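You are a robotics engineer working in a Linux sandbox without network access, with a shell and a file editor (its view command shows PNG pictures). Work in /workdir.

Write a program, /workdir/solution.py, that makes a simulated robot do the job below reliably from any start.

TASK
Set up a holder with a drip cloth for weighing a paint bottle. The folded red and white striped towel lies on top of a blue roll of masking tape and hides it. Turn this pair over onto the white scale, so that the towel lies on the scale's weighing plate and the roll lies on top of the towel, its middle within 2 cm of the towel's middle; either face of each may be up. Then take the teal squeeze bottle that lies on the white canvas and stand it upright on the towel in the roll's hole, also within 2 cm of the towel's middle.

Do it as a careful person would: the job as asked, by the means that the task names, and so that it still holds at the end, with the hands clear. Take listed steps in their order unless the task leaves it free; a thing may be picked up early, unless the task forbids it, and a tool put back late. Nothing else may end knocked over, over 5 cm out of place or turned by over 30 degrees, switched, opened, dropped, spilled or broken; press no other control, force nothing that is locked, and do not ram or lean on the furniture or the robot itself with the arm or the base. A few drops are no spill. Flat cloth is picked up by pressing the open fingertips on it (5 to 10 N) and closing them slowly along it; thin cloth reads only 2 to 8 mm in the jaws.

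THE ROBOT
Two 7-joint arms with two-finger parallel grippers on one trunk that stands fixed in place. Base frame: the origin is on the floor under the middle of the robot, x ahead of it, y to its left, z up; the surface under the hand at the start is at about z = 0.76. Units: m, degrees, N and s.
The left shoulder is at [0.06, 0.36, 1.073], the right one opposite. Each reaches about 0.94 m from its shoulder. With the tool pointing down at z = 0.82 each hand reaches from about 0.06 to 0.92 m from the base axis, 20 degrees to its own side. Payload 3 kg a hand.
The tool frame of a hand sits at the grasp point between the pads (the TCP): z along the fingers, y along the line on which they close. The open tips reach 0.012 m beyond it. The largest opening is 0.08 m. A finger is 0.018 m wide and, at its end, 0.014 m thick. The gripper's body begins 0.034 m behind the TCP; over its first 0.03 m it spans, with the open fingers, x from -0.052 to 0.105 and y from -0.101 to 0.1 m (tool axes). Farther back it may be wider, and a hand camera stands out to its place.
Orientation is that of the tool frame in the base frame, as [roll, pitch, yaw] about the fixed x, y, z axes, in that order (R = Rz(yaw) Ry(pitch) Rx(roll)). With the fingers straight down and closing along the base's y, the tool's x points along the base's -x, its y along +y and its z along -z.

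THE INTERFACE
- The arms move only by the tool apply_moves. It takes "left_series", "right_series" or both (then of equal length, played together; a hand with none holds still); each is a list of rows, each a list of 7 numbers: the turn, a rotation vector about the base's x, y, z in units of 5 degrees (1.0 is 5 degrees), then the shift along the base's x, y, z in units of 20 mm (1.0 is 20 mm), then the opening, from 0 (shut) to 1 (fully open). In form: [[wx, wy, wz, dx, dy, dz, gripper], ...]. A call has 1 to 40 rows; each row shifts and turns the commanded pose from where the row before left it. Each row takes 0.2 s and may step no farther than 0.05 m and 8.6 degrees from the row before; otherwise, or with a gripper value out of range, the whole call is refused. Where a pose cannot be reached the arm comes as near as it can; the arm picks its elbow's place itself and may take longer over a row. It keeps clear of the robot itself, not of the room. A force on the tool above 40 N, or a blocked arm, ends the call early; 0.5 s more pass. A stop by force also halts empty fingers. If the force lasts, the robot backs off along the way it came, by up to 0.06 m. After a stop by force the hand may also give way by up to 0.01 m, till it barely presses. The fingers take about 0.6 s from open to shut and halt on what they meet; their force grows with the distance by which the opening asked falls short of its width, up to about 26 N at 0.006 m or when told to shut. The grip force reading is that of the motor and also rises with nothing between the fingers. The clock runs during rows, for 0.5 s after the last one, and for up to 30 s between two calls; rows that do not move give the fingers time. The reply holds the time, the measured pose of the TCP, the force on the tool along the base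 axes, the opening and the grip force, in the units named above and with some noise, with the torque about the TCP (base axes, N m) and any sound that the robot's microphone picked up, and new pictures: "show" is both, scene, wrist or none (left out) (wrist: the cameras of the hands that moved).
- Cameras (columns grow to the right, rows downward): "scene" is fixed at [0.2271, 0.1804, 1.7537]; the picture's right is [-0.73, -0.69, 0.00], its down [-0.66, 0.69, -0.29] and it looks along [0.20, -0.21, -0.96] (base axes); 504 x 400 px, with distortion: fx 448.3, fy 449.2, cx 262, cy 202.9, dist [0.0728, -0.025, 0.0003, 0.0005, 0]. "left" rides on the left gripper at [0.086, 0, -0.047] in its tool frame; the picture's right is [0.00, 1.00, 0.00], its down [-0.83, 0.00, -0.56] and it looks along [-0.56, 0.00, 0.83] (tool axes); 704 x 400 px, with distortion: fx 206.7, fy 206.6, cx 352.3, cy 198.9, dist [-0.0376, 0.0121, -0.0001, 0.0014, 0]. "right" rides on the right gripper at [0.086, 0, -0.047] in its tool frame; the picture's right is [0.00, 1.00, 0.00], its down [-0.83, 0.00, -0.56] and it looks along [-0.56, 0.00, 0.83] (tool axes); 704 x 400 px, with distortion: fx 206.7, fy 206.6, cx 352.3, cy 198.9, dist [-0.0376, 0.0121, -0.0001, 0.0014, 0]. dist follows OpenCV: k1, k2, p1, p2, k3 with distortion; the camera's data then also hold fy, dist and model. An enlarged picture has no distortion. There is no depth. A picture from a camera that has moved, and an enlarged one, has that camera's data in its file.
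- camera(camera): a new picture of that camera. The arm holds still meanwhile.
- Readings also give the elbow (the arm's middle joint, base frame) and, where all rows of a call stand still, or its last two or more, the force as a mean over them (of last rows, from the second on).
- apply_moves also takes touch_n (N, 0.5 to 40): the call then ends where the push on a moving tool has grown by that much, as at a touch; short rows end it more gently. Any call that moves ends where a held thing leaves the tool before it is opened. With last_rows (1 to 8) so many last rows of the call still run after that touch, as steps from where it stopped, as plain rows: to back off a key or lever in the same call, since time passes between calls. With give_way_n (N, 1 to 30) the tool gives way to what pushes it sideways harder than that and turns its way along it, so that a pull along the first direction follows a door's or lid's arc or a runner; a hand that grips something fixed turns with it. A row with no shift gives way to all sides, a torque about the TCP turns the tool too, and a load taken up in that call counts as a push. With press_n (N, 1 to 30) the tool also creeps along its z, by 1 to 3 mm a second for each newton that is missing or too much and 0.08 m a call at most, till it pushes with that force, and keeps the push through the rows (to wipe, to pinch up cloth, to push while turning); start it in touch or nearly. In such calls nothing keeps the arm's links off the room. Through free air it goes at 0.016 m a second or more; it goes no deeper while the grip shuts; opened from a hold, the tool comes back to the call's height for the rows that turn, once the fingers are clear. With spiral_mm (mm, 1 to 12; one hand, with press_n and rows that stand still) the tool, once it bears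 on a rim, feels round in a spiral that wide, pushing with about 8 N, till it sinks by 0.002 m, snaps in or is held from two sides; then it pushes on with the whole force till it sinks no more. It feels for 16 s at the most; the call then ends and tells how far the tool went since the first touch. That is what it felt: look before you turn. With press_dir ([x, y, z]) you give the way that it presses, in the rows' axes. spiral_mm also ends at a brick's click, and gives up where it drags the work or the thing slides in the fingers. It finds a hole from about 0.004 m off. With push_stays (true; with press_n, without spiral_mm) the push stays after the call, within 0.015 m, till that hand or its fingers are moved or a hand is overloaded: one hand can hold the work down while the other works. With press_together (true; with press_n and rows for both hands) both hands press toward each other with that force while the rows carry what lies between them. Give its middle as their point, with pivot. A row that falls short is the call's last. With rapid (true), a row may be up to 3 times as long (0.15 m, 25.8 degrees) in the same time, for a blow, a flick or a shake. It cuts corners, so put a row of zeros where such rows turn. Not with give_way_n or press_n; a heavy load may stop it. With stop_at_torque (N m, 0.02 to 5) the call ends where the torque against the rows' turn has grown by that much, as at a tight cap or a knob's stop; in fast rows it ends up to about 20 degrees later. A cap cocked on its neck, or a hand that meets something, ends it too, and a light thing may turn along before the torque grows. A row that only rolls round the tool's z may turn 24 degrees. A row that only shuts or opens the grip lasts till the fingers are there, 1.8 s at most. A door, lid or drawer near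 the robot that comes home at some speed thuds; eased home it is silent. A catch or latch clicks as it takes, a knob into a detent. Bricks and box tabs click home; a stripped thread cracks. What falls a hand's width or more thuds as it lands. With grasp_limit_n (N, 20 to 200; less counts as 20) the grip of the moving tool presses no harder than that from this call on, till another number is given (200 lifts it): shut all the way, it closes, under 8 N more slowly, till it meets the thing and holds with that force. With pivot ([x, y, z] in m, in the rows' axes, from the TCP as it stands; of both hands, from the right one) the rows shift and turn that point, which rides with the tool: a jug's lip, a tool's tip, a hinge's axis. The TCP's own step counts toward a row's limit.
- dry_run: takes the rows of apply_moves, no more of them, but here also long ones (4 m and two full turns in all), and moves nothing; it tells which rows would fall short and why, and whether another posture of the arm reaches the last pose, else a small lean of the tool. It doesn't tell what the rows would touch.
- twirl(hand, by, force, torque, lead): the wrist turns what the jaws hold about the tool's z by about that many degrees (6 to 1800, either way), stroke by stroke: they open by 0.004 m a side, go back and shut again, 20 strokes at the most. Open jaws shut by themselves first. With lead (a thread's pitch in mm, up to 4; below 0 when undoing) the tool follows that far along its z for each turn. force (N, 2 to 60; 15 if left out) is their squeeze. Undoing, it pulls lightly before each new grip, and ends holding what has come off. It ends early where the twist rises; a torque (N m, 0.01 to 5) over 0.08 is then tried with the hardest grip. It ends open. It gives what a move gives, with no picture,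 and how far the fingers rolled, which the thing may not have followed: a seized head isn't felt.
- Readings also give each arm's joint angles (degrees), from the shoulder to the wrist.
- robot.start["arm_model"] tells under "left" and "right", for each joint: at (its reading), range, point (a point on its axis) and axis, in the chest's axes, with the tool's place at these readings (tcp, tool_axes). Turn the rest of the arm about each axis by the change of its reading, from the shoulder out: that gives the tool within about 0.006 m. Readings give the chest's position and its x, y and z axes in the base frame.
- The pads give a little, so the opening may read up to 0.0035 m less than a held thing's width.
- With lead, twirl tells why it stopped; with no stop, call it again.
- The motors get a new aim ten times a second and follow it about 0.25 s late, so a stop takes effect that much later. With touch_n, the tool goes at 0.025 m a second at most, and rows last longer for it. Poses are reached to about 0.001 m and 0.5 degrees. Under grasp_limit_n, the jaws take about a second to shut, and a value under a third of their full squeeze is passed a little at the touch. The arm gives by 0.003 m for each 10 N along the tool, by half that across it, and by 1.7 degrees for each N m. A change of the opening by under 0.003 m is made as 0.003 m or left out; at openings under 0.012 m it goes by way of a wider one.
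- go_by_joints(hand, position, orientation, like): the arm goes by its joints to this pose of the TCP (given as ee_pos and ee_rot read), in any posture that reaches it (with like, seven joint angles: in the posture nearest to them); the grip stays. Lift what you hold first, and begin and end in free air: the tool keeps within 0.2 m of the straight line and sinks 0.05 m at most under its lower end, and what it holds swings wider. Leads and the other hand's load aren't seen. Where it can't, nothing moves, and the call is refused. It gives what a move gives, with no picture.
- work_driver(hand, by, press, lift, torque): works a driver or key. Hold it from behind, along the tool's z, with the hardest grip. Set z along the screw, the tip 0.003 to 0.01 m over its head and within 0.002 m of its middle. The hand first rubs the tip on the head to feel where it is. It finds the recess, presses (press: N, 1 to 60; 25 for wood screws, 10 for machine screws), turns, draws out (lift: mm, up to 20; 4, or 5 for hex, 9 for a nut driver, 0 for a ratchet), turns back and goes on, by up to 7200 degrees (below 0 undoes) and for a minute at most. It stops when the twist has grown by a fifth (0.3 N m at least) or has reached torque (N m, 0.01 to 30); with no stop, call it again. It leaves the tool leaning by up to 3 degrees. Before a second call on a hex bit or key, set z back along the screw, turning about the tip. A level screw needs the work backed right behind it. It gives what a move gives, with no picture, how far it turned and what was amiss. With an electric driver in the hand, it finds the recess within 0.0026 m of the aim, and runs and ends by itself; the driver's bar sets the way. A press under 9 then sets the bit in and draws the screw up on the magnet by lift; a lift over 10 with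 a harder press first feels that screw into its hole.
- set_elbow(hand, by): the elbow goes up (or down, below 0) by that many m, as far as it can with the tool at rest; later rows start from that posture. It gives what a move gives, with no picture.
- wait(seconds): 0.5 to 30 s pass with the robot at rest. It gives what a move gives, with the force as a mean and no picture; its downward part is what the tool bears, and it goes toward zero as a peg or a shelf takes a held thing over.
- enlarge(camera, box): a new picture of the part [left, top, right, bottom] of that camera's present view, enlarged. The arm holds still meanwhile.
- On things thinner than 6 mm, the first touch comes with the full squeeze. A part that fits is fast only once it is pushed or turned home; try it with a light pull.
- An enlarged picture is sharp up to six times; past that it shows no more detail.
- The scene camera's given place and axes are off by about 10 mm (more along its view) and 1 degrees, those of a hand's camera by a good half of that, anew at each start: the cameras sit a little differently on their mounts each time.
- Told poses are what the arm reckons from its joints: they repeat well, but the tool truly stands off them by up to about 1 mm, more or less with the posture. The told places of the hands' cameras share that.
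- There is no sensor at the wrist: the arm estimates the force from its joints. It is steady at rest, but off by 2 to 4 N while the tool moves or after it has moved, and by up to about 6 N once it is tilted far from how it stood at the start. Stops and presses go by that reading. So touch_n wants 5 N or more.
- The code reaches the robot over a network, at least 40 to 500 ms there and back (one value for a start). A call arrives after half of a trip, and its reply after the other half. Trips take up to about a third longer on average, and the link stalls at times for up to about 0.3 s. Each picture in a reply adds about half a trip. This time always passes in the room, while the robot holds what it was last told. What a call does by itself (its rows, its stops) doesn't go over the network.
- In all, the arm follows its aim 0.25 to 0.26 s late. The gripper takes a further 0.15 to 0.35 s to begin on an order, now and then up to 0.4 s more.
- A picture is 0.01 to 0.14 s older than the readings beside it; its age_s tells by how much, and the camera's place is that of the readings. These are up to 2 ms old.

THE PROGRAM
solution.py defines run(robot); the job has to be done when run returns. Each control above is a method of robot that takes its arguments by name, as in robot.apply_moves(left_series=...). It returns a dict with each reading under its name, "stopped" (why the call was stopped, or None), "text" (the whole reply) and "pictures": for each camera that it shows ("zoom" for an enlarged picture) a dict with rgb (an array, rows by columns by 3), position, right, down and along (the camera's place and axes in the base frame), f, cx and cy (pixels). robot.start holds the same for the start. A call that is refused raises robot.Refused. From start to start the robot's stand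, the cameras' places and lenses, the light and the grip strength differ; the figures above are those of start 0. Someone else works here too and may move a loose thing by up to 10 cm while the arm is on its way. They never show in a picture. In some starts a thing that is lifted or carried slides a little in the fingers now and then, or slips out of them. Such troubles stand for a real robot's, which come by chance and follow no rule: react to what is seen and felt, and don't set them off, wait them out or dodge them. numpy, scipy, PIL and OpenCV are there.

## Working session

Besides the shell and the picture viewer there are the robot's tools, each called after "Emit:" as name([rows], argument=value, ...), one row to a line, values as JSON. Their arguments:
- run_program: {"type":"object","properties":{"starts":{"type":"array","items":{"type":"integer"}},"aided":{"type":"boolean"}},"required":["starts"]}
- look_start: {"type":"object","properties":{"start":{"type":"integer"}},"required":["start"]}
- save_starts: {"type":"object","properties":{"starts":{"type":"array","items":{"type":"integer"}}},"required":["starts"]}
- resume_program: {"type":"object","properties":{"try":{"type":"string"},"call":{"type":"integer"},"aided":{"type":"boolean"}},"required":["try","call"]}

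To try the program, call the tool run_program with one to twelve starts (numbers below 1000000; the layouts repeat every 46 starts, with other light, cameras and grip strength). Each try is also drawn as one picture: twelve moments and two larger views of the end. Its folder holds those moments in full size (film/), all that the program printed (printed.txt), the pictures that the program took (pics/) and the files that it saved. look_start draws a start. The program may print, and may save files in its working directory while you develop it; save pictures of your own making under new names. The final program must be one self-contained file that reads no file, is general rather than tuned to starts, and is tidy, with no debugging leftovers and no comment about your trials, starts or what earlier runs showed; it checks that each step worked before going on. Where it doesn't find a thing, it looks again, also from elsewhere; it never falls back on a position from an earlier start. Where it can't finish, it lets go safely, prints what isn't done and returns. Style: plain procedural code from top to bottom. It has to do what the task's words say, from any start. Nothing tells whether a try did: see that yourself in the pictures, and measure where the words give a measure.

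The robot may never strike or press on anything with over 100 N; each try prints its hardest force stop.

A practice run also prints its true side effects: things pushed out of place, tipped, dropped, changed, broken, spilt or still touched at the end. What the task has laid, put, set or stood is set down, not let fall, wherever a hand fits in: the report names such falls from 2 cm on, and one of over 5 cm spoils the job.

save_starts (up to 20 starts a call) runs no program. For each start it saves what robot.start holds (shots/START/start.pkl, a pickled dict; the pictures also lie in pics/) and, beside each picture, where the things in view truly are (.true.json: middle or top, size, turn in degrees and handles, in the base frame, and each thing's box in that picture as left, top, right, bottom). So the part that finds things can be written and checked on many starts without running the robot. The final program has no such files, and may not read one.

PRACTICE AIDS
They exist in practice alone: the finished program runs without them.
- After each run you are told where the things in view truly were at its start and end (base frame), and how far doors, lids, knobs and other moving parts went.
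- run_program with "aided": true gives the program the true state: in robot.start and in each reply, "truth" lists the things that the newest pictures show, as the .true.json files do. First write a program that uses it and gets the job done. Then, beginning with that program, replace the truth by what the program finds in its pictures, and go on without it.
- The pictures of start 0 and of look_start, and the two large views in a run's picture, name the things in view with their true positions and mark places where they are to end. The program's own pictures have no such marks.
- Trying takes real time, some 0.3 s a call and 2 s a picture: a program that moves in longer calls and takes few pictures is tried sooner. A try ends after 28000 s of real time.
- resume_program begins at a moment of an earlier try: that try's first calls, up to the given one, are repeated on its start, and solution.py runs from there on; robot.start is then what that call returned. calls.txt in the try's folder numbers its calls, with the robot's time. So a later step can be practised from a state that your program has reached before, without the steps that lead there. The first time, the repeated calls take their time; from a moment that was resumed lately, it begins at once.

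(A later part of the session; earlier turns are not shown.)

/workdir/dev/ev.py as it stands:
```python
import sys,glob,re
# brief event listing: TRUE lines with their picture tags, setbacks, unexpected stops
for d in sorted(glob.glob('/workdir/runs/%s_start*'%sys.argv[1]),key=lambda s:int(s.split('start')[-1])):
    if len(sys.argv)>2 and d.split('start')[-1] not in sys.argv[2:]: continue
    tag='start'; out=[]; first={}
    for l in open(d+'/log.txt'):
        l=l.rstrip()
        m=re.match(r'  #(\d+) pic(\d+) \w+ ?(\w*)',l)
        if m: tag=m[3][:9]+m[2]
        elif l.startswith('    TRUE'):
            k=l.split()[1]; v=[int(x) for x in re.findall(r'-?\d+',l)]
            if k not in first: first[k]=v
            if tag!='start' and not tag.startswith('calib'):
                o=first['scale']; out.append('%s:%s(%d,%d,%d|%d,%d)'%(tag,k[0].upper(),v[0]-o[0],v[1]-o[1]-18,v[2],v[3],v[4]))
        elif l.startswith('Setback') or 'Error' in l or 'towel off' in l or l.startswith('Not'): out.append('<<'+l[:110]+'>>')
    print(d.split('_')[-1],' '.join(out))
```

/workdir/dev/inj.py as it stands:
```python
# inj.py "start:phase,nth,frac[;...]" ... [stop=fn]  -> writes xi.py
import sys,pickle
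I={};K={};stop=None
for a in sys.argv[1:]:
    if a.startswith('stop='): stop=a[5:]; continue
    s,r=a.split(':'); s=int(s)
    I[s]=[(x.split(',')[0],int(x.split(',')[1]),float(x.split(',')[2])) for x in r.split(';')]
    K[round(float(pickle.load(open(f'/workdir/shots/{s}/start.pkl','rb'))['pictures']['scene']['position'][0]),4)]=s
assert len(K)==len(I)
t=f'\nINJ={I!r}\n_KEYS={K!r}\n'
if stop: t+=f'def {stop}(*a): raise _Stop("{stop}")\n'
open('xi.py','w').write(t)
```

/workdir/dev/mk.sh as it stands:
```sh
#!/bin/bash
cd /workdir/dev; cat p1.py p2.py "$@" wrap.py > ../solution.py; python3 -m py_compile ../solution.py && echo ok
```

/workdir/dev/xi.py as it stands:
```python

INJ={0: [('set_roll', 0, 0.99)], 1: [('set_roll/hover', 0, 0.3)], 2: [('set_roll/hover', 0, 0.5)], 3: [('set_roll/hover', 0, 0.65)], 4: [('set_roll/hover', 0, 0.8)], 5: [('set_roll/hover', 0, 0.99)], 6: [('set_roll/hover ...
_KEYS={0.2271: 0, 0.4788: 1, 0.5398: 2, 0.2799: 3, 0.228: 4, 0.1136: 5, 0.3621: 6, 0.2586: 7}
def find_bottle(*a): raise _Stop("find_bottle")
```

Emit:
run_program(starts=[0,1,2,3,4,5,6,7], aided=true)

```text
start 0: the program ran to its end; ended at 121 s after 55 calls; force stops 0; side effects: none; picture: runs/030_start0/film.png
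truly, at the start (base frame, m): folded tea towel middle [0.35, 0.15, 0.793], turned -90.0 degrees; white paint scale pan top [0.365, -0.102, 0.778], turned 0.0 degrees; teal paint bottle middle [0.774, 0.092, 0.87], turned -91.0 degrees; white paint scale middle [0.365, -0.12, 0.769], turned 0.0 degrees; white paint scale tare button middle [0.413, -0.199, 0.779], slid to -0.0 (shut 0.0, open 0.002); green paint bottle middle [0.773, -0.041, 0.87], turned -91.0 degrees; dark blue paint bottle middle [0.776, -0.091, 0.87], turned -92.0 degrees; cream paint bottle middle [0.774, 0.003, 0.87], turned -91.0 degrees; stand cup middle [0.738, 0.423, 0.786], turned -80.0 degrees; green paint bottle cap middle [0.83, -0.042, 0.87], turned -91.0 degrees; dark blue paint bottle cap middle [0.833, -0.092, 0.87], turned -92.0 degrees; cream paint bottle cap middle [0.831, 0.002, 0.87], turned -91.0 degrees; green paint bottle nozzle middle [0.848, -0.043, 0.87], turned to 0.0 degrees (shut 0.0, open 180.0); dark blue paint bottle nozzle middle [0.851, -0.093, 0.87], turned to 0.0 degrees (shut 0.0, open 180.0); cream paint bottle nozzle middle [0.85, 0.002, 0.87], turned to 0.0 degrees (shut 0.0, open 180.0); teal paint bottle cap middle [0.831, 0.091, 0.87], turned -91.0 degrees
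truly, at the end (base frame, m): folded tea towel middle [0.367, -0.097, 0.786], turned -89.0 degrees; white paint scale pan top [0.365, -0.102, 0.778], turned 0.0 degrees; masking tape middle [0.368, -0.095, 0.807], turned -90.0 degrees; teal paint bottle middle [0.774, 0.092, 0.87], turned -91.0 degrees; white paint scale middle [0.365, -0.12, 0.769], turned 0.0 degrees; white paint scale tare button middle [0.413, -0.199, 0.779], slid to -0.0 (shut 0.0, open 0.002); green paint bottle middle [0.773, -0.041, 0.87], turned -91.0 degrees; dark blue paint bottle middle [0.776, -0.091, 0.87], turned -92.0 degrees; cream paint bottle middle [0.774, 0.003, 0.87], turned -91.0 degrees; paint cup middle [0.66, -0.575, 0.816], turned -70.0 degrees; stand cup middle [0.737, -0.425, 0.786], turned -10.0 degrees; green paint bottle cap middle [0.83, -0.042, 0.87], turned -91.0 degrees; dark blue paint bottle cap middle [0.833, -0.092, 0.87], turned -92.0 degrees; cream paint bottle cap middle [0.831, 0.002, 0.87], turned -91.0 degrees; green paint bottle nozzle middle [0.848, -0.043, 0.87], turned to 0.0 degrees (shut 0.0, open 180.0); dark blue paint bottle nozzle middle [0.851, -0.093, 0.87], turned to 0.0 degrees (shut 0.0, open 180.0)
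truly, parts that move: white paint scale tare button slides from 0 (shut) to 2 (open) mm: -0 at the start, -0 to -0 on the way, -0 at the end; green paint bottle nozzle turns from 0 (shut) to 180 (open) degrees: 0 at the start, 0 to 0 on the way, 0 at the end; dark blue paint bottle nozzle turns from 0 (shut) to 180 (open) degrees: 0 at the start, 0 to 0 on the way, 0 at the end; cream paint bottle nozzle turns from 0 (shut) to 180 (open) degrees: 0 at the start, 0 to 0 on the way, 0 at the end; teal paint bottle nozzle turns from 0 (shut) to 180 (open) degrees: 0 at the start, 0 to 0 on the way, 0 at the end
INJ [['set_roll', 0, 0.99]]
Setback: INJECTED
STOP find_bottle

start 1: the program ran to its end; ended at 149 s after 68 calls; force stops 0; side effects: none; picture: runs/030_start1/film.png
truly, at the start (base frame, m): folded tea towel middle [0.4, 0.2, 0.793], turned -90.0 degrees; white paint scale pan top [0.415, -0.052, 0.778], turned 0.0 degrees; teal paint bottle middle [0.824, 0.142, 0.87], turned -91.0 degrees; white paint scale tare button middle [0.463, -0.149, 0.779], slid to -0.0 (shut 0.0, open 0.002); white paint scale middle [0.415, -0.07, 0.769], turned 0.0 degrees; dark blue paint bottle middle [0.826, -0.041, 0.87], turned -92.0 degrees; stand cup middle [0.788, 0.473, 0.786], turned -80.0 degrees; green paint bottle middle [0.823, 0.009, 0.87], turned -91.0 degrees; cream paint bottle middle [0.824, 0.053, 0.87], turned -91.0 degrees; dark blue paint bottle cap middle [0.883, -0.042, 0.87], turned -92.0 degrees; green paint bottle cap middle [0.88, 0.008, 0.87], turned -91.0 degrees; cream paint bottle cap middle [0.881, 0.052, 0.87], turned -91.0 degrees; dark blue paint bottle nozzle middle [0.901, -0.043, 0.87], turned to 0.0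 degrees (shut 0.0, open 180.0); green paint bottle nozzle middle [0.898, 0.007, 0.87], turned to 0.0 degrees (shut 0.0, open 180.0)
truly, at the end (base frame, m): folded tea towel middle [0.412, -0.058, 0.786], turned 1.0 degrees; white paint scale pan top [0.415, -0.052, 0.778], turned 0.0 degrees; masking tape middle [0.413, -0.057, 0.807], turned -90.0 degrees; teal paint bottle middle [0.824, 0.142, 0.87], turned -91.0 degrees; white paint scale middle [0.415, -0.07, 0.769], turned 0.0 degrees; white paint scale tare button middle [0.463, -0.149, 0.779], slid to -0.0 (shut 0.0, open 0.002); green paint bottle middle [0.823, 0.009, 0.87], turned -91.0 degrees; dark blue paint bottle middle [0.826, -0.041, 0.87], turned -92.0 degrees; cream paint bottle middle [0.824, 0.053, 0.87], turned -91.0 degrees; paint cup middle [0.71, -0.525, 0.816], turned -70.0 degrees; green paint bottle cap middle [0.88, 0.008, 0.87], turned -91.0 degrees; dark blue paint bottle cap middle [0.883, -0.042, 0.87], turned -92.0 degrees; cream paint bottle cap middle [0.881, 0.052, 0.87], turned -91.0 degrees; green paint bottle nozzle middle [0.898, 0.007, 0.87], turned to 0.0 degrees (shut 0.0, open 180.0); dark blue paint bottle nozzle middle [0.901, -0.043, 0.87], turned to 0.0 degrees (shut 0.0, open 180.0)
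truly, parts that move: white paint scale tare button slides from 0 (shut) to 2 (open) mm: -0 at the start, -0 to -0 on the way, -0 at the end; dark blue paint bottle nozzle turns from 0 (shut) to 180 (open) degrees: 0 at the start, 0 to 0 on the way, 0 at the end; green paint bottle nozzle turns from 0 (shut) to 180 (open) degrees: 0 at the start, 0 to 0 on the way, 0 at the end; cream paint bottle nozzle turns from 0 (shut) to 180 (open) degrees: 0 at the start, 0 to 0 on the way, 0 at the end; teal paint bottle nozzle turns from 0 (shut) to 180 (open) degrees: 0 at the start, 0 to 0 on the way, 0 at the end
INJ [['set_roll/hover', 0, 0.3]]
Setback: stopped in row 8 (left hand): the held thing left the tool
Setback: INJECTED
STOP find_bottle

start 2: the program ran to its end; ended at 134 s after 56 calls; force stops 0; side effects: none; picture: runs/030_start2/film.png
truly, at the start (base frame, m): folded tea towel middle [0.45, 0.15, 0.793], turned -90.0 degrees; white paint scale pan top [0.465, -0.102, 0.778], turned 0.0 degrees; teal paint bottle middle [0.874, 0.092, 0.87], turned -91.0 degrees; white paint scale tare button middle [0.514, -0.199, 0.779], slid to -0.0 (shut 0.0, open 0.002); white paint scale middle [0.465, -0.12, 0.769], turned 0.0 degrees; dark blue paint bottle middle [0.876, -0.09, 0.87], turned -92.0 degrees; green paint bottle middle [0.873, -0.041, 0.87], turned -91.0 degrees; cream paint bottle middle [0.874, 0.003, 0.87], turned -91.0 degrees; stand cup middle [0.837, 0.423, 0.786], turned -80.0 degrees; dark blue paint bottle cap middle [0.933, -0.092, 0.87], turned -92.0 degrees; green paint bottle cap middle [0.93, -0.042, 0.87], turned -91.0 degrees; dark blue paint bottle nozzle middle [0.951, -0.093, 0.87], turned to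 0.0 degrees (shut 0.0, open 180.0); cream paint bottle cap middle [0.931, 0.002, 0.87], turned -91.0 degrees; green paint bottle nozzle middle [0.948, -0.042, 0.87], turned to 0.0 degrees (shut 0.0, open 180.0); cream paint bottle nozzle middle [0.95, 0.002, 0.87], turned to 0.0 degrees (shut 0.0, open 180.0); canvas middle [0.95, 0.0, 0.83], turned -90.0 degrees
truly, at the end (base frame, m): folded tea towel middle [0.468, -0.1, 0.786], turned -89.0 degrees; white paint scale pan top [0.465, -0.102, 0.778], turned 0.0 degrees; masking tape middle [0.467, -0.099, 0.807], turned -97.0 degrees; teal paint bottle middle [0.874, 0.092, 0.87], turned -91.0 degrees; white paint scale middle [0.465, -0.12, 0.769], turned 0.0 degrees; white paint scale tare button middle [0.514, -0.199, 0.779], slid to -0.0 (shut 0.0, open 0.002); green paint bottle middle [0.873, -0.041, 0.87], turned -91.0 degrees; dark blue paint bottle middle [0.876, -0.09, 0.87], turned -92.0 degrees; cream paint bottle middle [0.874, 0.003, 0.87], turned -91.0 degrees; paint cup middle [0.76, -0.575, 0.816], turned -70.0 degrees; green paint bottle cap middle [0.93, -0.042, 0.87], turned -91.0 degrees; dark blue paint bottle cap middle [0.933, -0.092, 0.87], turned -92.0 degrees; cream paint bottle cap middle [0.931, 0.002, 0.87], turned -91.0 degrees; green paint bottle nozzle middle [0.948, -0.042, 0.87], turned to 0.0 degrees (shut 0.0, open 180.0); dark blue paint bottle nozzle middle [0.951, -0.093, 0.87], turned to 0.0 degrees (shut 0.0, open 180.0)
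truly, parts that move: white paint scale tare button slides from 0 (shut) to 2 (open) mm: -0 at the start, -0 to -0 on the way, -0 at the end; dark blue paint bottle nozzle turns from 0 (shut) to 180 (open) degrees: 0 at the start, 0 to 0 on the way, 0 at the end; green paint bottle nozzle turns from 0 (shut) to 180 (open) degrees: 0 at the start, 0 to 0 on the way, 0 at the end; cream paint bottle nozzle turns from 0 (shut) to 180 (open) degrees: 0 at the start, 0 to 0 on the way, 0 at the end; teal paint bottle nozzle turns from 0 (shut) to 180 (open) degrees: 0 at the start, 0 to 0 on the way, 0 at the end
INJ [['set_roll/hover', 0, 0.5]]
Setback: INJECTED
STOP find_bottle

start 3: the program ran to its end; ended at 117 s after 60 calls; force stops 0; side effects: none; picture: runs/030_start3/film.png
truly, at the start (base frame, m): folded tea towel middle [0.4, 0.1, 0.793], turned -90.0 degrees; white paint scale pan top [0.415, -0.152, 0.778], turned 0.0 degrees; teal paint bottle middle [0.824, 0.042, 0.87], turned -91.0 degrees; white paint scale tare button middle [0.463, -0.249, 0.779], slid to -0.0 (shut 0.0, open 0.002); dark blue paint bottle middle [0.826, -0.141, 0.87], turned -92.0 degrees; white paint scale middle [0.415, -0.17, 0.769], turned 0.0 degrees; green paint bottle middle [0.823, -0.091, 0.87], turned -91.0 degrees; cream paint bottle middle [0.824, -0.047, 0.87], turned -91.0 degrees; dark blue paint bottle cap middle [0.883, -0.142, 0.87], turned -92.0 degrees; green paint bottle cap middle [0.88, -0.092, 0.87], turned -91.0 degrees; dark blue paint bottle nozzle middle [0.901, -0.143, 0.87], turned to 0.0 degrees (shut 0.0, open 180.0); green paint bottle nozzle middle [0.898, -0.093, 0.87], turned to 0.0 degrees (shut 0.0, open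 180.0); cream paint bottle cap middle [0.881, -0.048, 0.87], turned -91.0 degrees; stand cup middle [0.788, 0.373, 0.786], turned -80.0 degrees; cream paint bottle nozzle middle [0.899, -0.048, 0.87], turned to 0.0 degrees (shut 0.0, open 180.0); stand cup middle [0.787, -0.475, 0.786], turned -10.0 degrees
truly, at the end (base frame, m): folded tea towel middle [0.421, -0.156, 0.786], turned -90.0 degrees; white paint scale pan top [0.415, -0.152, 0.778], turned 0.0 degrees; masking tape middle [0.42, -0.157, 0.807], turned -97.0 degrees; teal paint bottle middle [0.824, 0.042, 0.87], turned -91.0 degrees; white paint scale middle [0.415, -0.17, 0.769], turned 0.0 degrees; white paint scale tare button middle [0.463, -0.249, 0.779], slid to -0.0 (shut 0.0, open 0.002); green paint bottle middle [0.823, -0.091, 0.87], turned -91.0 degrees; dark blue paint bottle middle [0.826, -0.141, 0.87], turned -92.0 degrees; cream paint bottle middle [0.824, -0.047, 0.87], turned -91.0 degrees; paint cup middle [0.71, -0.625, 0.816], turned -70.0 degrees; stand cup middle [0.787, -0.475, 0.786], turned -10.0 degrees; green paint bottle cap middle [0.88, -0.092, 0.87], turned -91.0 degrees; dark blue paint bottle cap middle [0.883, -0.142, 0.87], turned -92.0 degrees; cream paint bottle cap middle [0.881, -0.048, 0.87], turned -91.0 degrees; green paint bottle nozzle middle [0.898, -0.093, 0.87], turned to 0.0 degrees (shut 0.0, open 180.0); dark blue paint bottle nozzle middle [0.901, -0.143, 0.87], turned to 0.0 degrees (shut 0.0, open 180.0)
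truly, parts that move: white paint scale tare button slides from 0 (shut) to 2 (open) mm: -0 at the start, -0 to -0 on the way, -0 at the end; dark blue paint bottle nozzle turns from 0 (shut) to 180 (open) degrees: 0 at the start, 0 to 0 on the way, 0 at the end; green paint bottle nozzle turns from 0 (shut) to 180 (open) degrees: 0 at the start, 0 to 0 on the way, 0 at the end; cream paint bottle nozzle turns from 0 (shut) to 180 (open) degrees: 0 at the start, 0 to 0 on the way, 0 at the end; teal paint bottle nozzle turns from 0 (shut) to 180 (open) degrees: 0 at the start, 0 to 0 on the way, 0 at the end
INJ [['set_roll/hover', 0, 0.65]]
Setback: INJECTED
STOP find_bottle

start 4: the program ran to its end; ended at 122 s after 57 calls; force stops 0; side effects: none; picture: runs/030_start4/film.png
truly, at the start (base frame, m): folded tea towel middle [0.4, 0.15, 0.793], turned -90.0 degrees; white paint scale pan top [0.415, -0.102, 0.778], turned 0.0 degrees; teal paint bottle middle [0.824, 0.092, 0.87], turned -91.0 degrees; white paint scale middle [0.415, -0.12, 0.769], turned 0.0 degrees; white paint scale tare button middle [0.463, -0.199, 0.779], slid to -0.0 (shut 0.0, open 0.002); stand cup middle [0.788, 0.423, 0.786], turned -80.0 degrees
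truly, at the end (base frame, m): folded tea towel middle [0.415, -0.098, 0.786], turned -89.0 degrees; white paint scale pan top [0.415, -0.102, 0.778], turned 0.0 degrees; masking tape middle [0.415, -0.098, 0.807], turned -98.0 degrees; teal paint bottle middle [0.824, 0.092, 0.87], turned -91.0 degrees; white paint scale middle [0.415, -0.12, 0.769], turned 0.0 degrees; white paint scale tare button middle [0.463, -0.199, 0.779], slid to -0.0 (shut 0.0, open 0.002); green paint bottle middle [0.823, -0.041, 0.87], turned -91.0 degrees; dark blue paint bottle middle [0.826, -0.091, 0.87], turned -92.0 degrees; cream paint bottle middle [0.824, 0.003, 0.87], turned -91.0 degrees; paint cup middle [0.71, -0.575, 0.816], turned -70.0 degrees; stand cup middle [0.787, -0.425, 0.786], turned -10.0 degrees; green paint bottle cap middle [0.88, -0.042, 0.87], turned -91.0 degrees; dark blue paint bottle cap middle [0.883, -0.092, 0.87], turned -92.0 degrees; cream paint bottle cap middle [0.881, 0.002, 0.87], turned -91.0 degrees; green paint bottle nozzle middle [0.898, -0.043, 0.87], turned to 0.0 degrees (shut 0.0, open 180.0); dark blue paint bottle nozzle middle [0.901, -0.093, 0.87], turned to 0.0 degrees (shut 0.0, open 180.0)
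truly, parts that move: white paint scale tare button slides from 0 (shut) to 2 (open) mm: -0 at the start, -0 to -0 on the way, -0 at the end; teal paint bottle nozzle turns from 0 (shut) to 180 (open) degrees: 0 at the start, 0 to 0 on the way, 0 at the end; green paint bottle nozzle turns from 0 (shut) to 180 (open) degrees: 0 at the start, 0 to 0 on the way, 0 at the end; dark blue paint bottle nozzle turns from 0 (shut) to 180 (open) degrees: 0 at the start, 0 to 0 on the way, 0 at the end
INJ [['set_roll/hover', 0, 0.8]]
Setback: INJECTED
STOP find_bottle

start 5: the program ran to its end; ended at 168 s after 87 calls; force stops 0; side effects: none; picture: runs/030_start5/film.png
truly, at the start (base frame, m): folded tea towel middle [0.35, 0.15, 0.793], turned -90.0 degrees; white paint scale pan top [0.365, -0.102, 0.778], turned 0.0 degrees; teal paint bottle middle [0.774, 0.092, 0.87], turned -91.0 degrees; dark blue paint bottle middle [0.776, -0.09, 0.87], turned -92.0 degrees; green paint bottle middle [0.773, -0.041, 0.87], turned -91.0 degrees; cream paint bottle middle [0.774, 0.003, 0.87], turned -91.0 degrees; dark blue paint bottle cap middle [0.833, -0.092, 0.87], turned -92.0 degrees; green paint bottle cap middle [0.83, -0.042, 0.87], turned -91.0 degrees; dark blue paint bottle nozzle middle [0.851, -0.093, 0.87], turned to 0.0 degrees (shut 0.0, open 180.0); green paint bottle nozzle middle [0.848, -0.042, 0.87], turned to 0.0 degrees (shut 0.0, open 180.0); cream paint bottle cap middle [0.831, 0.002, 0.87], turned -91.0 degrees; cream paint bottle nozzle middle [0.85, 0.002, 0.87], turned to 0.0 degrees (shut 0.0, open 180.0); canvas middle [0.85, 0.0, 0.83], turned -90.0 degrees; teal paint bottle cap middle [0.831, 0.091, 0.87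], turned -91.0 degrees; teal paint bottle nozzle middle [0.849, 0.09, 0.87], turned to 0.0 degrees (shut 0.0, open 180.0); white paint scale tare button middle [0.414, -0.199, 0.779], slid to -0.0 (shut 0.0, open 0.002)
truly, at the end (base frame, m): folded tea towel middle [0.365, -0.099, 0.786], turned -88.0 degrees; white paint scale pan top [0.365, -0.102, 0.778], turned 0.0 degrees; masking tape middle [0.359, -0.1, 0.807], turned -76.0 degrees; teal paint bottle middle [0.774, 0.092, 0.87], turned -91.0 degrees; white paint scale middle [0.365, -0.12, 0.769], turned 0.0 degrees; white paint scale tare button middle [0.414, -0.199, 0.779], slid to -0.0 (shut 0.0, open 0.002); green paint bottle middle [0.773, -0.041, 0.87], turned -91.0 degrees; dark blue paint bottle middle [0.776, -0.09, 0.87], turned -92.0 degrees; cream paint bottle middle [0.774, 0.003, 0.87], turned -91.0 degrees; paint cup middle [0.66, -0.575, 0.816], turned -70.0 degrees; stand cup middle [0.738, -0.425, 0.786], turned -10.0 degrees; green paint bottle cap middle [0.83, -0.042, 0.87], turned -91.0 degrees; dark blue paint bottle cap middle [0.833, -0.092, 0.87], turned -92.0 degrees; cream paint bottle cap middle [0.831, 0.002, 0.87], turned -91.0 degrees; green paint bottle nozzle middle [0.848, -0.042, 0.87], turned to 0.0 degrees (shut 0.0, open 180.0); dark blue paint bottle nozzle middle [0.851, -0.093, 0.87], turned to 0.0 degrees (shut 0.0, open 180.0)
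truly, parts that move: dark blue paint bottle nozzle turns from 0 (shut) to 180 (open) degrees: 0 at the start, 0 to 0 on the way, 0 at the end; green paint bottle nozzle turns from 0 (shut) to 180 (open) degrees: 0 at the start, 0 to 0 on the way, 0 at the end; cream paint bottle nozzle turns from 0 (shut) to 180 (open) degrees: 0 at the start, 0 to 0 on the way, 0 at the end; teal paint bottle nozzle turns from 0 (shut) to 180 (open) degrees: 0 at the start, 0 to 0 on the way, 0 at the end; white paint scale tare button slides from 0 (shut) to 2 (open) mm: -0 at the start, -0 to -0 on the way, -0 at the end
INJ [['set_roll/hover', 0, 0.99]]
Setback: stopped in row 6 (left hand): the held thing left the tool
Setback: stopped in row 4 (left hand): the held thing left the tool
Setback: INJECTED
STOP find_bottle

start 6: the program ran to its end; ended at 108 s after 55 calls; force stops 0; side effects: none; picture: runs/030_start6/film.png
truly, at the start (base frame, m): folded tea towel middle [0.4, 0.2, 0.793], turned -90.0 degrees; white paint scale pan top [0.415, -0.052, 0.778], turned 0.0 degrees; teal paint bottle middle [0.824, 0.142, 0.87], turned -91.0 degrees; white paint scale tare button middle [0.463, -0.149, 0.779], slid to -0.0 (shut 0.0, open 0.002); white paint scale middle [0.415, -0.07, 0.769], turned 0.0 degrees; stand cup middle [0.788, 0.473, 0.786], turned -80.0 degrees; dark blue paint bottle middle [0.826, -0.041, 0.87], turned -92.0 degrees; green paint bottle middle [0.823, 0.009, 0.87], turned -91.0 degrees; cream paint bottle middle [0.824, 0.053, 0.87], turned -91.0 degrees; dark blue paint bottle cap middle [0.883, -0.042, 0.87], turned -92.0 degrees; green paint bottle cap middle [0.88, 0.008, 0.87], turned -91.0 degrees
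truly, at the end (base frame, m): folded tea towel middle [0.416, -0.048, 0.786], turned -89.0 degrees; white paint scale pan top [0.415, -0.052, 0.778], turned 0.0 degrees; masking tape middle [0.415, -0.047, 0.807], turned -93.0 degrees; teal paint bottle middle [0.824, 0.142, 0.87], turned -91.0 degrees; white paint scale middle [0.415, -0.07, 0.769], turned 0.0 degrees; white paint scale tare button middle [0.463, -0.149, 0.779], slid to -0.0 (shut 0.0, open 0.002); green paint bottle middle [0.823, 0.009, 0.87], turned -91.0 degrees; dark blue paint bottle middle [0.826, -0.041, 0.87], turned -92.0 degrees; cream paint bottle middle [0.824, 0.053, 0.87], turned -91.0 degrees; paint cup middle [0.71, -0.525, 0.816], turned -70.0 degrees; stand cup middle [0.787, -0.375, 0.786], turned -10.0 degrees; green paint bottle cap middle [0.88, 0.008, 0.87], turned -91.0 degrees; dark blue paint bottle cap middle [0.883, -0.042, 0.87], turned -92.0 degrees; cream paint bottle cap middle [0.881, 0.052, 0.87], turned -91.0 degrees; green paint bottle nozzle middle [0.898, 0.007, 0.87], turned to 0.0 degrees (shut 0.0, open 180.0); dark blue paint bottle nozzle middle [0.901, -0.043, 0.87], turned to 0.0 degrees (shut 0.0, open 180.0)
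truly, parts that move: white paint scale tare button slides from 0 (shut) to 2 (open) mm: -0 at the start, -0 to -0 on the way, -0 at the end; cream paint bottle nozzle turns from 0 (shut) to 180 (open) degrees: 0 at the start, 0 to 0 on the way, 0 at the end; green paint bottle nozzle turns from 0 (shut) to 180 (open) degrees: 0 at the start, 0 to 0 on the way, 0 at the end; dark blue paint bottle nozzle turns from 0 (shut) to 180 (open) degrees: 0 at the start, 0 to 0 on the way, 0 at the end; teal paint bottle nozzle turns from 0 (shut) to 180 (open) degrees: 0 at the start, 0 to 0 on the way, 0 at the end
INJ [['set_roll/hover', 0, 0.4]]
Setback: INJECTED
STOP find_bottle

start 7: the program ran to its end; ended at 124 s after 58 calls; force stops 0; side effects: none; picture: runs/030_start7/film.png
truly, at the start (base frame, m): folded tea towel middle [0.45, 0.15, 0.793], turned -90.0 degrees; white paint scale pan top [0.465, -0.102, 0.778], turned 0.0 degrees; teal paint bottle middle [0.874, 0.092, 0.87], turned -91.0 degrees; white paint scale middle [0.465, -0.12, 0.769], turned 0.0 degrees; white paint scale tare button middle [0.513, -0.199, 0.779], slid to -0.0 (shut 0.0, open 0.002); green paint bottle middle [0.873, -0.041, 0.87], turned -91.0 degrees; stand cup middle [0.838, 0.423, 0.786], turned -80.0 degrees; dark blue paint bottle middle [0.876, -0.091, 0.87], turned -92.0 degrees; cream paint bottle middle [0.874, 0.003, 0.87], turned -91.0 degrees
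truly, at the end (base frame, m): folded tea towel middle [0.466, -0.098, 0.786], turned -89.0 degrees; white paint scale pan top [0.465, -0.102, 0.778], turned 0.0 degrees; masking tape middle [0.464, -0.099, 0.807], turned -74.0 degrees; teal paint bottle middle [0.874, 0.092, 0.87], turned -91.0 degrees; white paint scale middle [0.465, -0.12, 0.769], turned 0.0 degrees; white paint scale tare button middle [0.513, -0.199, 0.779], slid to -0.0 (shut 0.0, open 0.002); green paint bottle middle [0.873, -0.041, 0.87], turned -91.0 degrees; dark blue paint bottle middle [0.876, -0.091, 0.87], turned -92.0 degrees; cream paint bottle middle [0.874, 0.003, 0.87], turned -91.0 degrees; paint cup middle [0.76, -0.575, 0.816], turned -70.0 degrees; green paint bottle cap middle [0.93, -0.042, 0.87], turned -91.0 degrees; dark blue paint bottle cap middle [0.933, -0.092, 0.87], turned -92.0 degrees; cream paint bottle cap middle [0.931, 0.002, 0.87], turned -91.0 degrees; green paint bottle nozzle middle [0.948, -0.043, 0.87], turned to 0.0 degrees (shut 0.0, open 180.0); dark blue paint bottle nozzle middle [0.951, -0.093, 0.87], turned to 0.0 degrees (shut 0.0, open 180.0)
truly, parts that move: white paint scale tare button slides from 0 (shut) to 2 (open) mm: -0 at the start, -0 to -0 on the way, -0 at the end; green paint bottle nozzle turns from 0 (shut) to 180 (open) degrees: 0 at the start, 0 to 0 on the way, 0 at the end; dark blue paint bottle nozzle turns from 0 (shut) to 180 (open) degrees: 0 at the start, 0 to 0 on the way, 0 at the end; teal paint bottle nozzle turns from 0 (shut) to 180 (open) degrees: 0 at the start, 0 to 0 on the way, 0 at the end; cream paint bottle nozzle turns from 0 (shut) to 180 (open) degrees: 0 at the start, 0 to 0 on the way, 0 at the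 end
INJ [['set_roll/hover', 0, 0.57]]
Setback: INJECTED
STOP find_bottle
```

```bash
cd /workdir/dev; python3 ev.py 030; python3 inj.py "0:fetch_bottle,1,0.25" "1:fetch_bottle,1,0.6" "2:fetch_bottle,1,0.99" "3:stand_bottle,1,0.5" "4:stand_bottle,1,0.99" "5:stand_bottle/hover,0,0.4" "6:stand_bottle/hover,0,0.7" "7:stand_bottle/hover,0,0.99"; ./mk.sh xi.py
```

```text
start0 lay_towel6:T(2,-59,879|-91,74) inspect_s7:T(2,5,786|-89,0) <<Setback: INJECTED>> inspect_s10:R(-15,249,772|-89,0) set_roll13:R(3,7,843|-90,0) inspect_s14:R(3,7,807|-90,0)
start1 <<Setback: stopped in row 8 (left hand): the held thing left the tool; the commanded pose is now the measured on>> inspect_s6:T(-16,250,789|-89,1) inspect_s6:R(-15,249,772|-90,0) lay_towel9:T(-3,-60,868|1,68) inspect_s10:T(-3,-6,786|1,0) <<Setback: INJECTED>> inspect_s13:R(-11,188,772|-88,0) set_roll16:R(-2,-5,843|-90,0) inspect_s17:R(-2,-5,807|-90,0)
start2 lay_towel6:T(4,-61,876|-91,74) inspect_s7:T(3,3,786|-90,0) <<Setback: INJECTED>> inspect_s10:R(-8,138,772|-93,0) set_roll13:R(2,3,844|-97,0) inspect_s14:R(2,3,807|-97,0)
start3 lay_towel6:T(4,-65,878|-91,75) inspect_s7:T(5,-1,786|-90,0) <<Setback: INJECTED>> inspect_s10:R(-5,99,795|-92,25) set_roll14:R(5,-4,851|-96,10) inspect_s15:T(6,-4,786|-90,0) inspect_s15:R(5,-5,807|-97,0)
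start4 lay_towel6:T(4,-58,877|-89,75) inspect_s7:T(0,5,786|-89,0) <<Setback: INJECTED>> inspect_s10:R(-4,72,807|-92,0) set_roll13:R(0,4,838|-98,2) inspect_s14:R(0,4,807|-98,0)
start5 lay_towel6:T(4,-61,876|-88,75) inspect_s7:T(0,2,786|-88,0) <<Setback: stopped in row 6 (left hand): the held thing left the tool; the commanded pose is now the measured on>> inspect_s10:R(-17,257,772|-90,0) pick_roll12:R(14,175,772|-89,0) <<Setback: stopped in row 4 (left hand): the held thing left the tool; the commanded pose is now the measured on>> inspect_s14:R(16,176,772|-86,0) <<Setback: INJECTED>> inspect_s17:R(-3,20,807|-75,0) set_roll20:R(-6,2,843|-76,0) inspect_s21:R(-6,2,807|-76,0)
start6 lay_towel6:T(2,-60,878|-91,75) inspect_s7:T(1,4,786|-89,0) <<Setback: INJECTED>> inspect_s10:R(-10,156,772|-90,0) set_roll13:R(-1,5,844|-93,0) inspect_s14:R(0,5,807|-93,0)
start7 lay_towel6:T(0,-60,880|-92,75) inspect_s7:T(1,4,786|-89,0) inspect_s7:R(-15,246,772|-90,0) <<Setback: INJECTED>> inspect_s10:R(-7,122,791|-89,20) pick_roll12:R(55,180,772|-93,0) set_roll14:R(0,3,844|-74,0) inspect_s15:R(-1,3,807|-74,0)
ok
```

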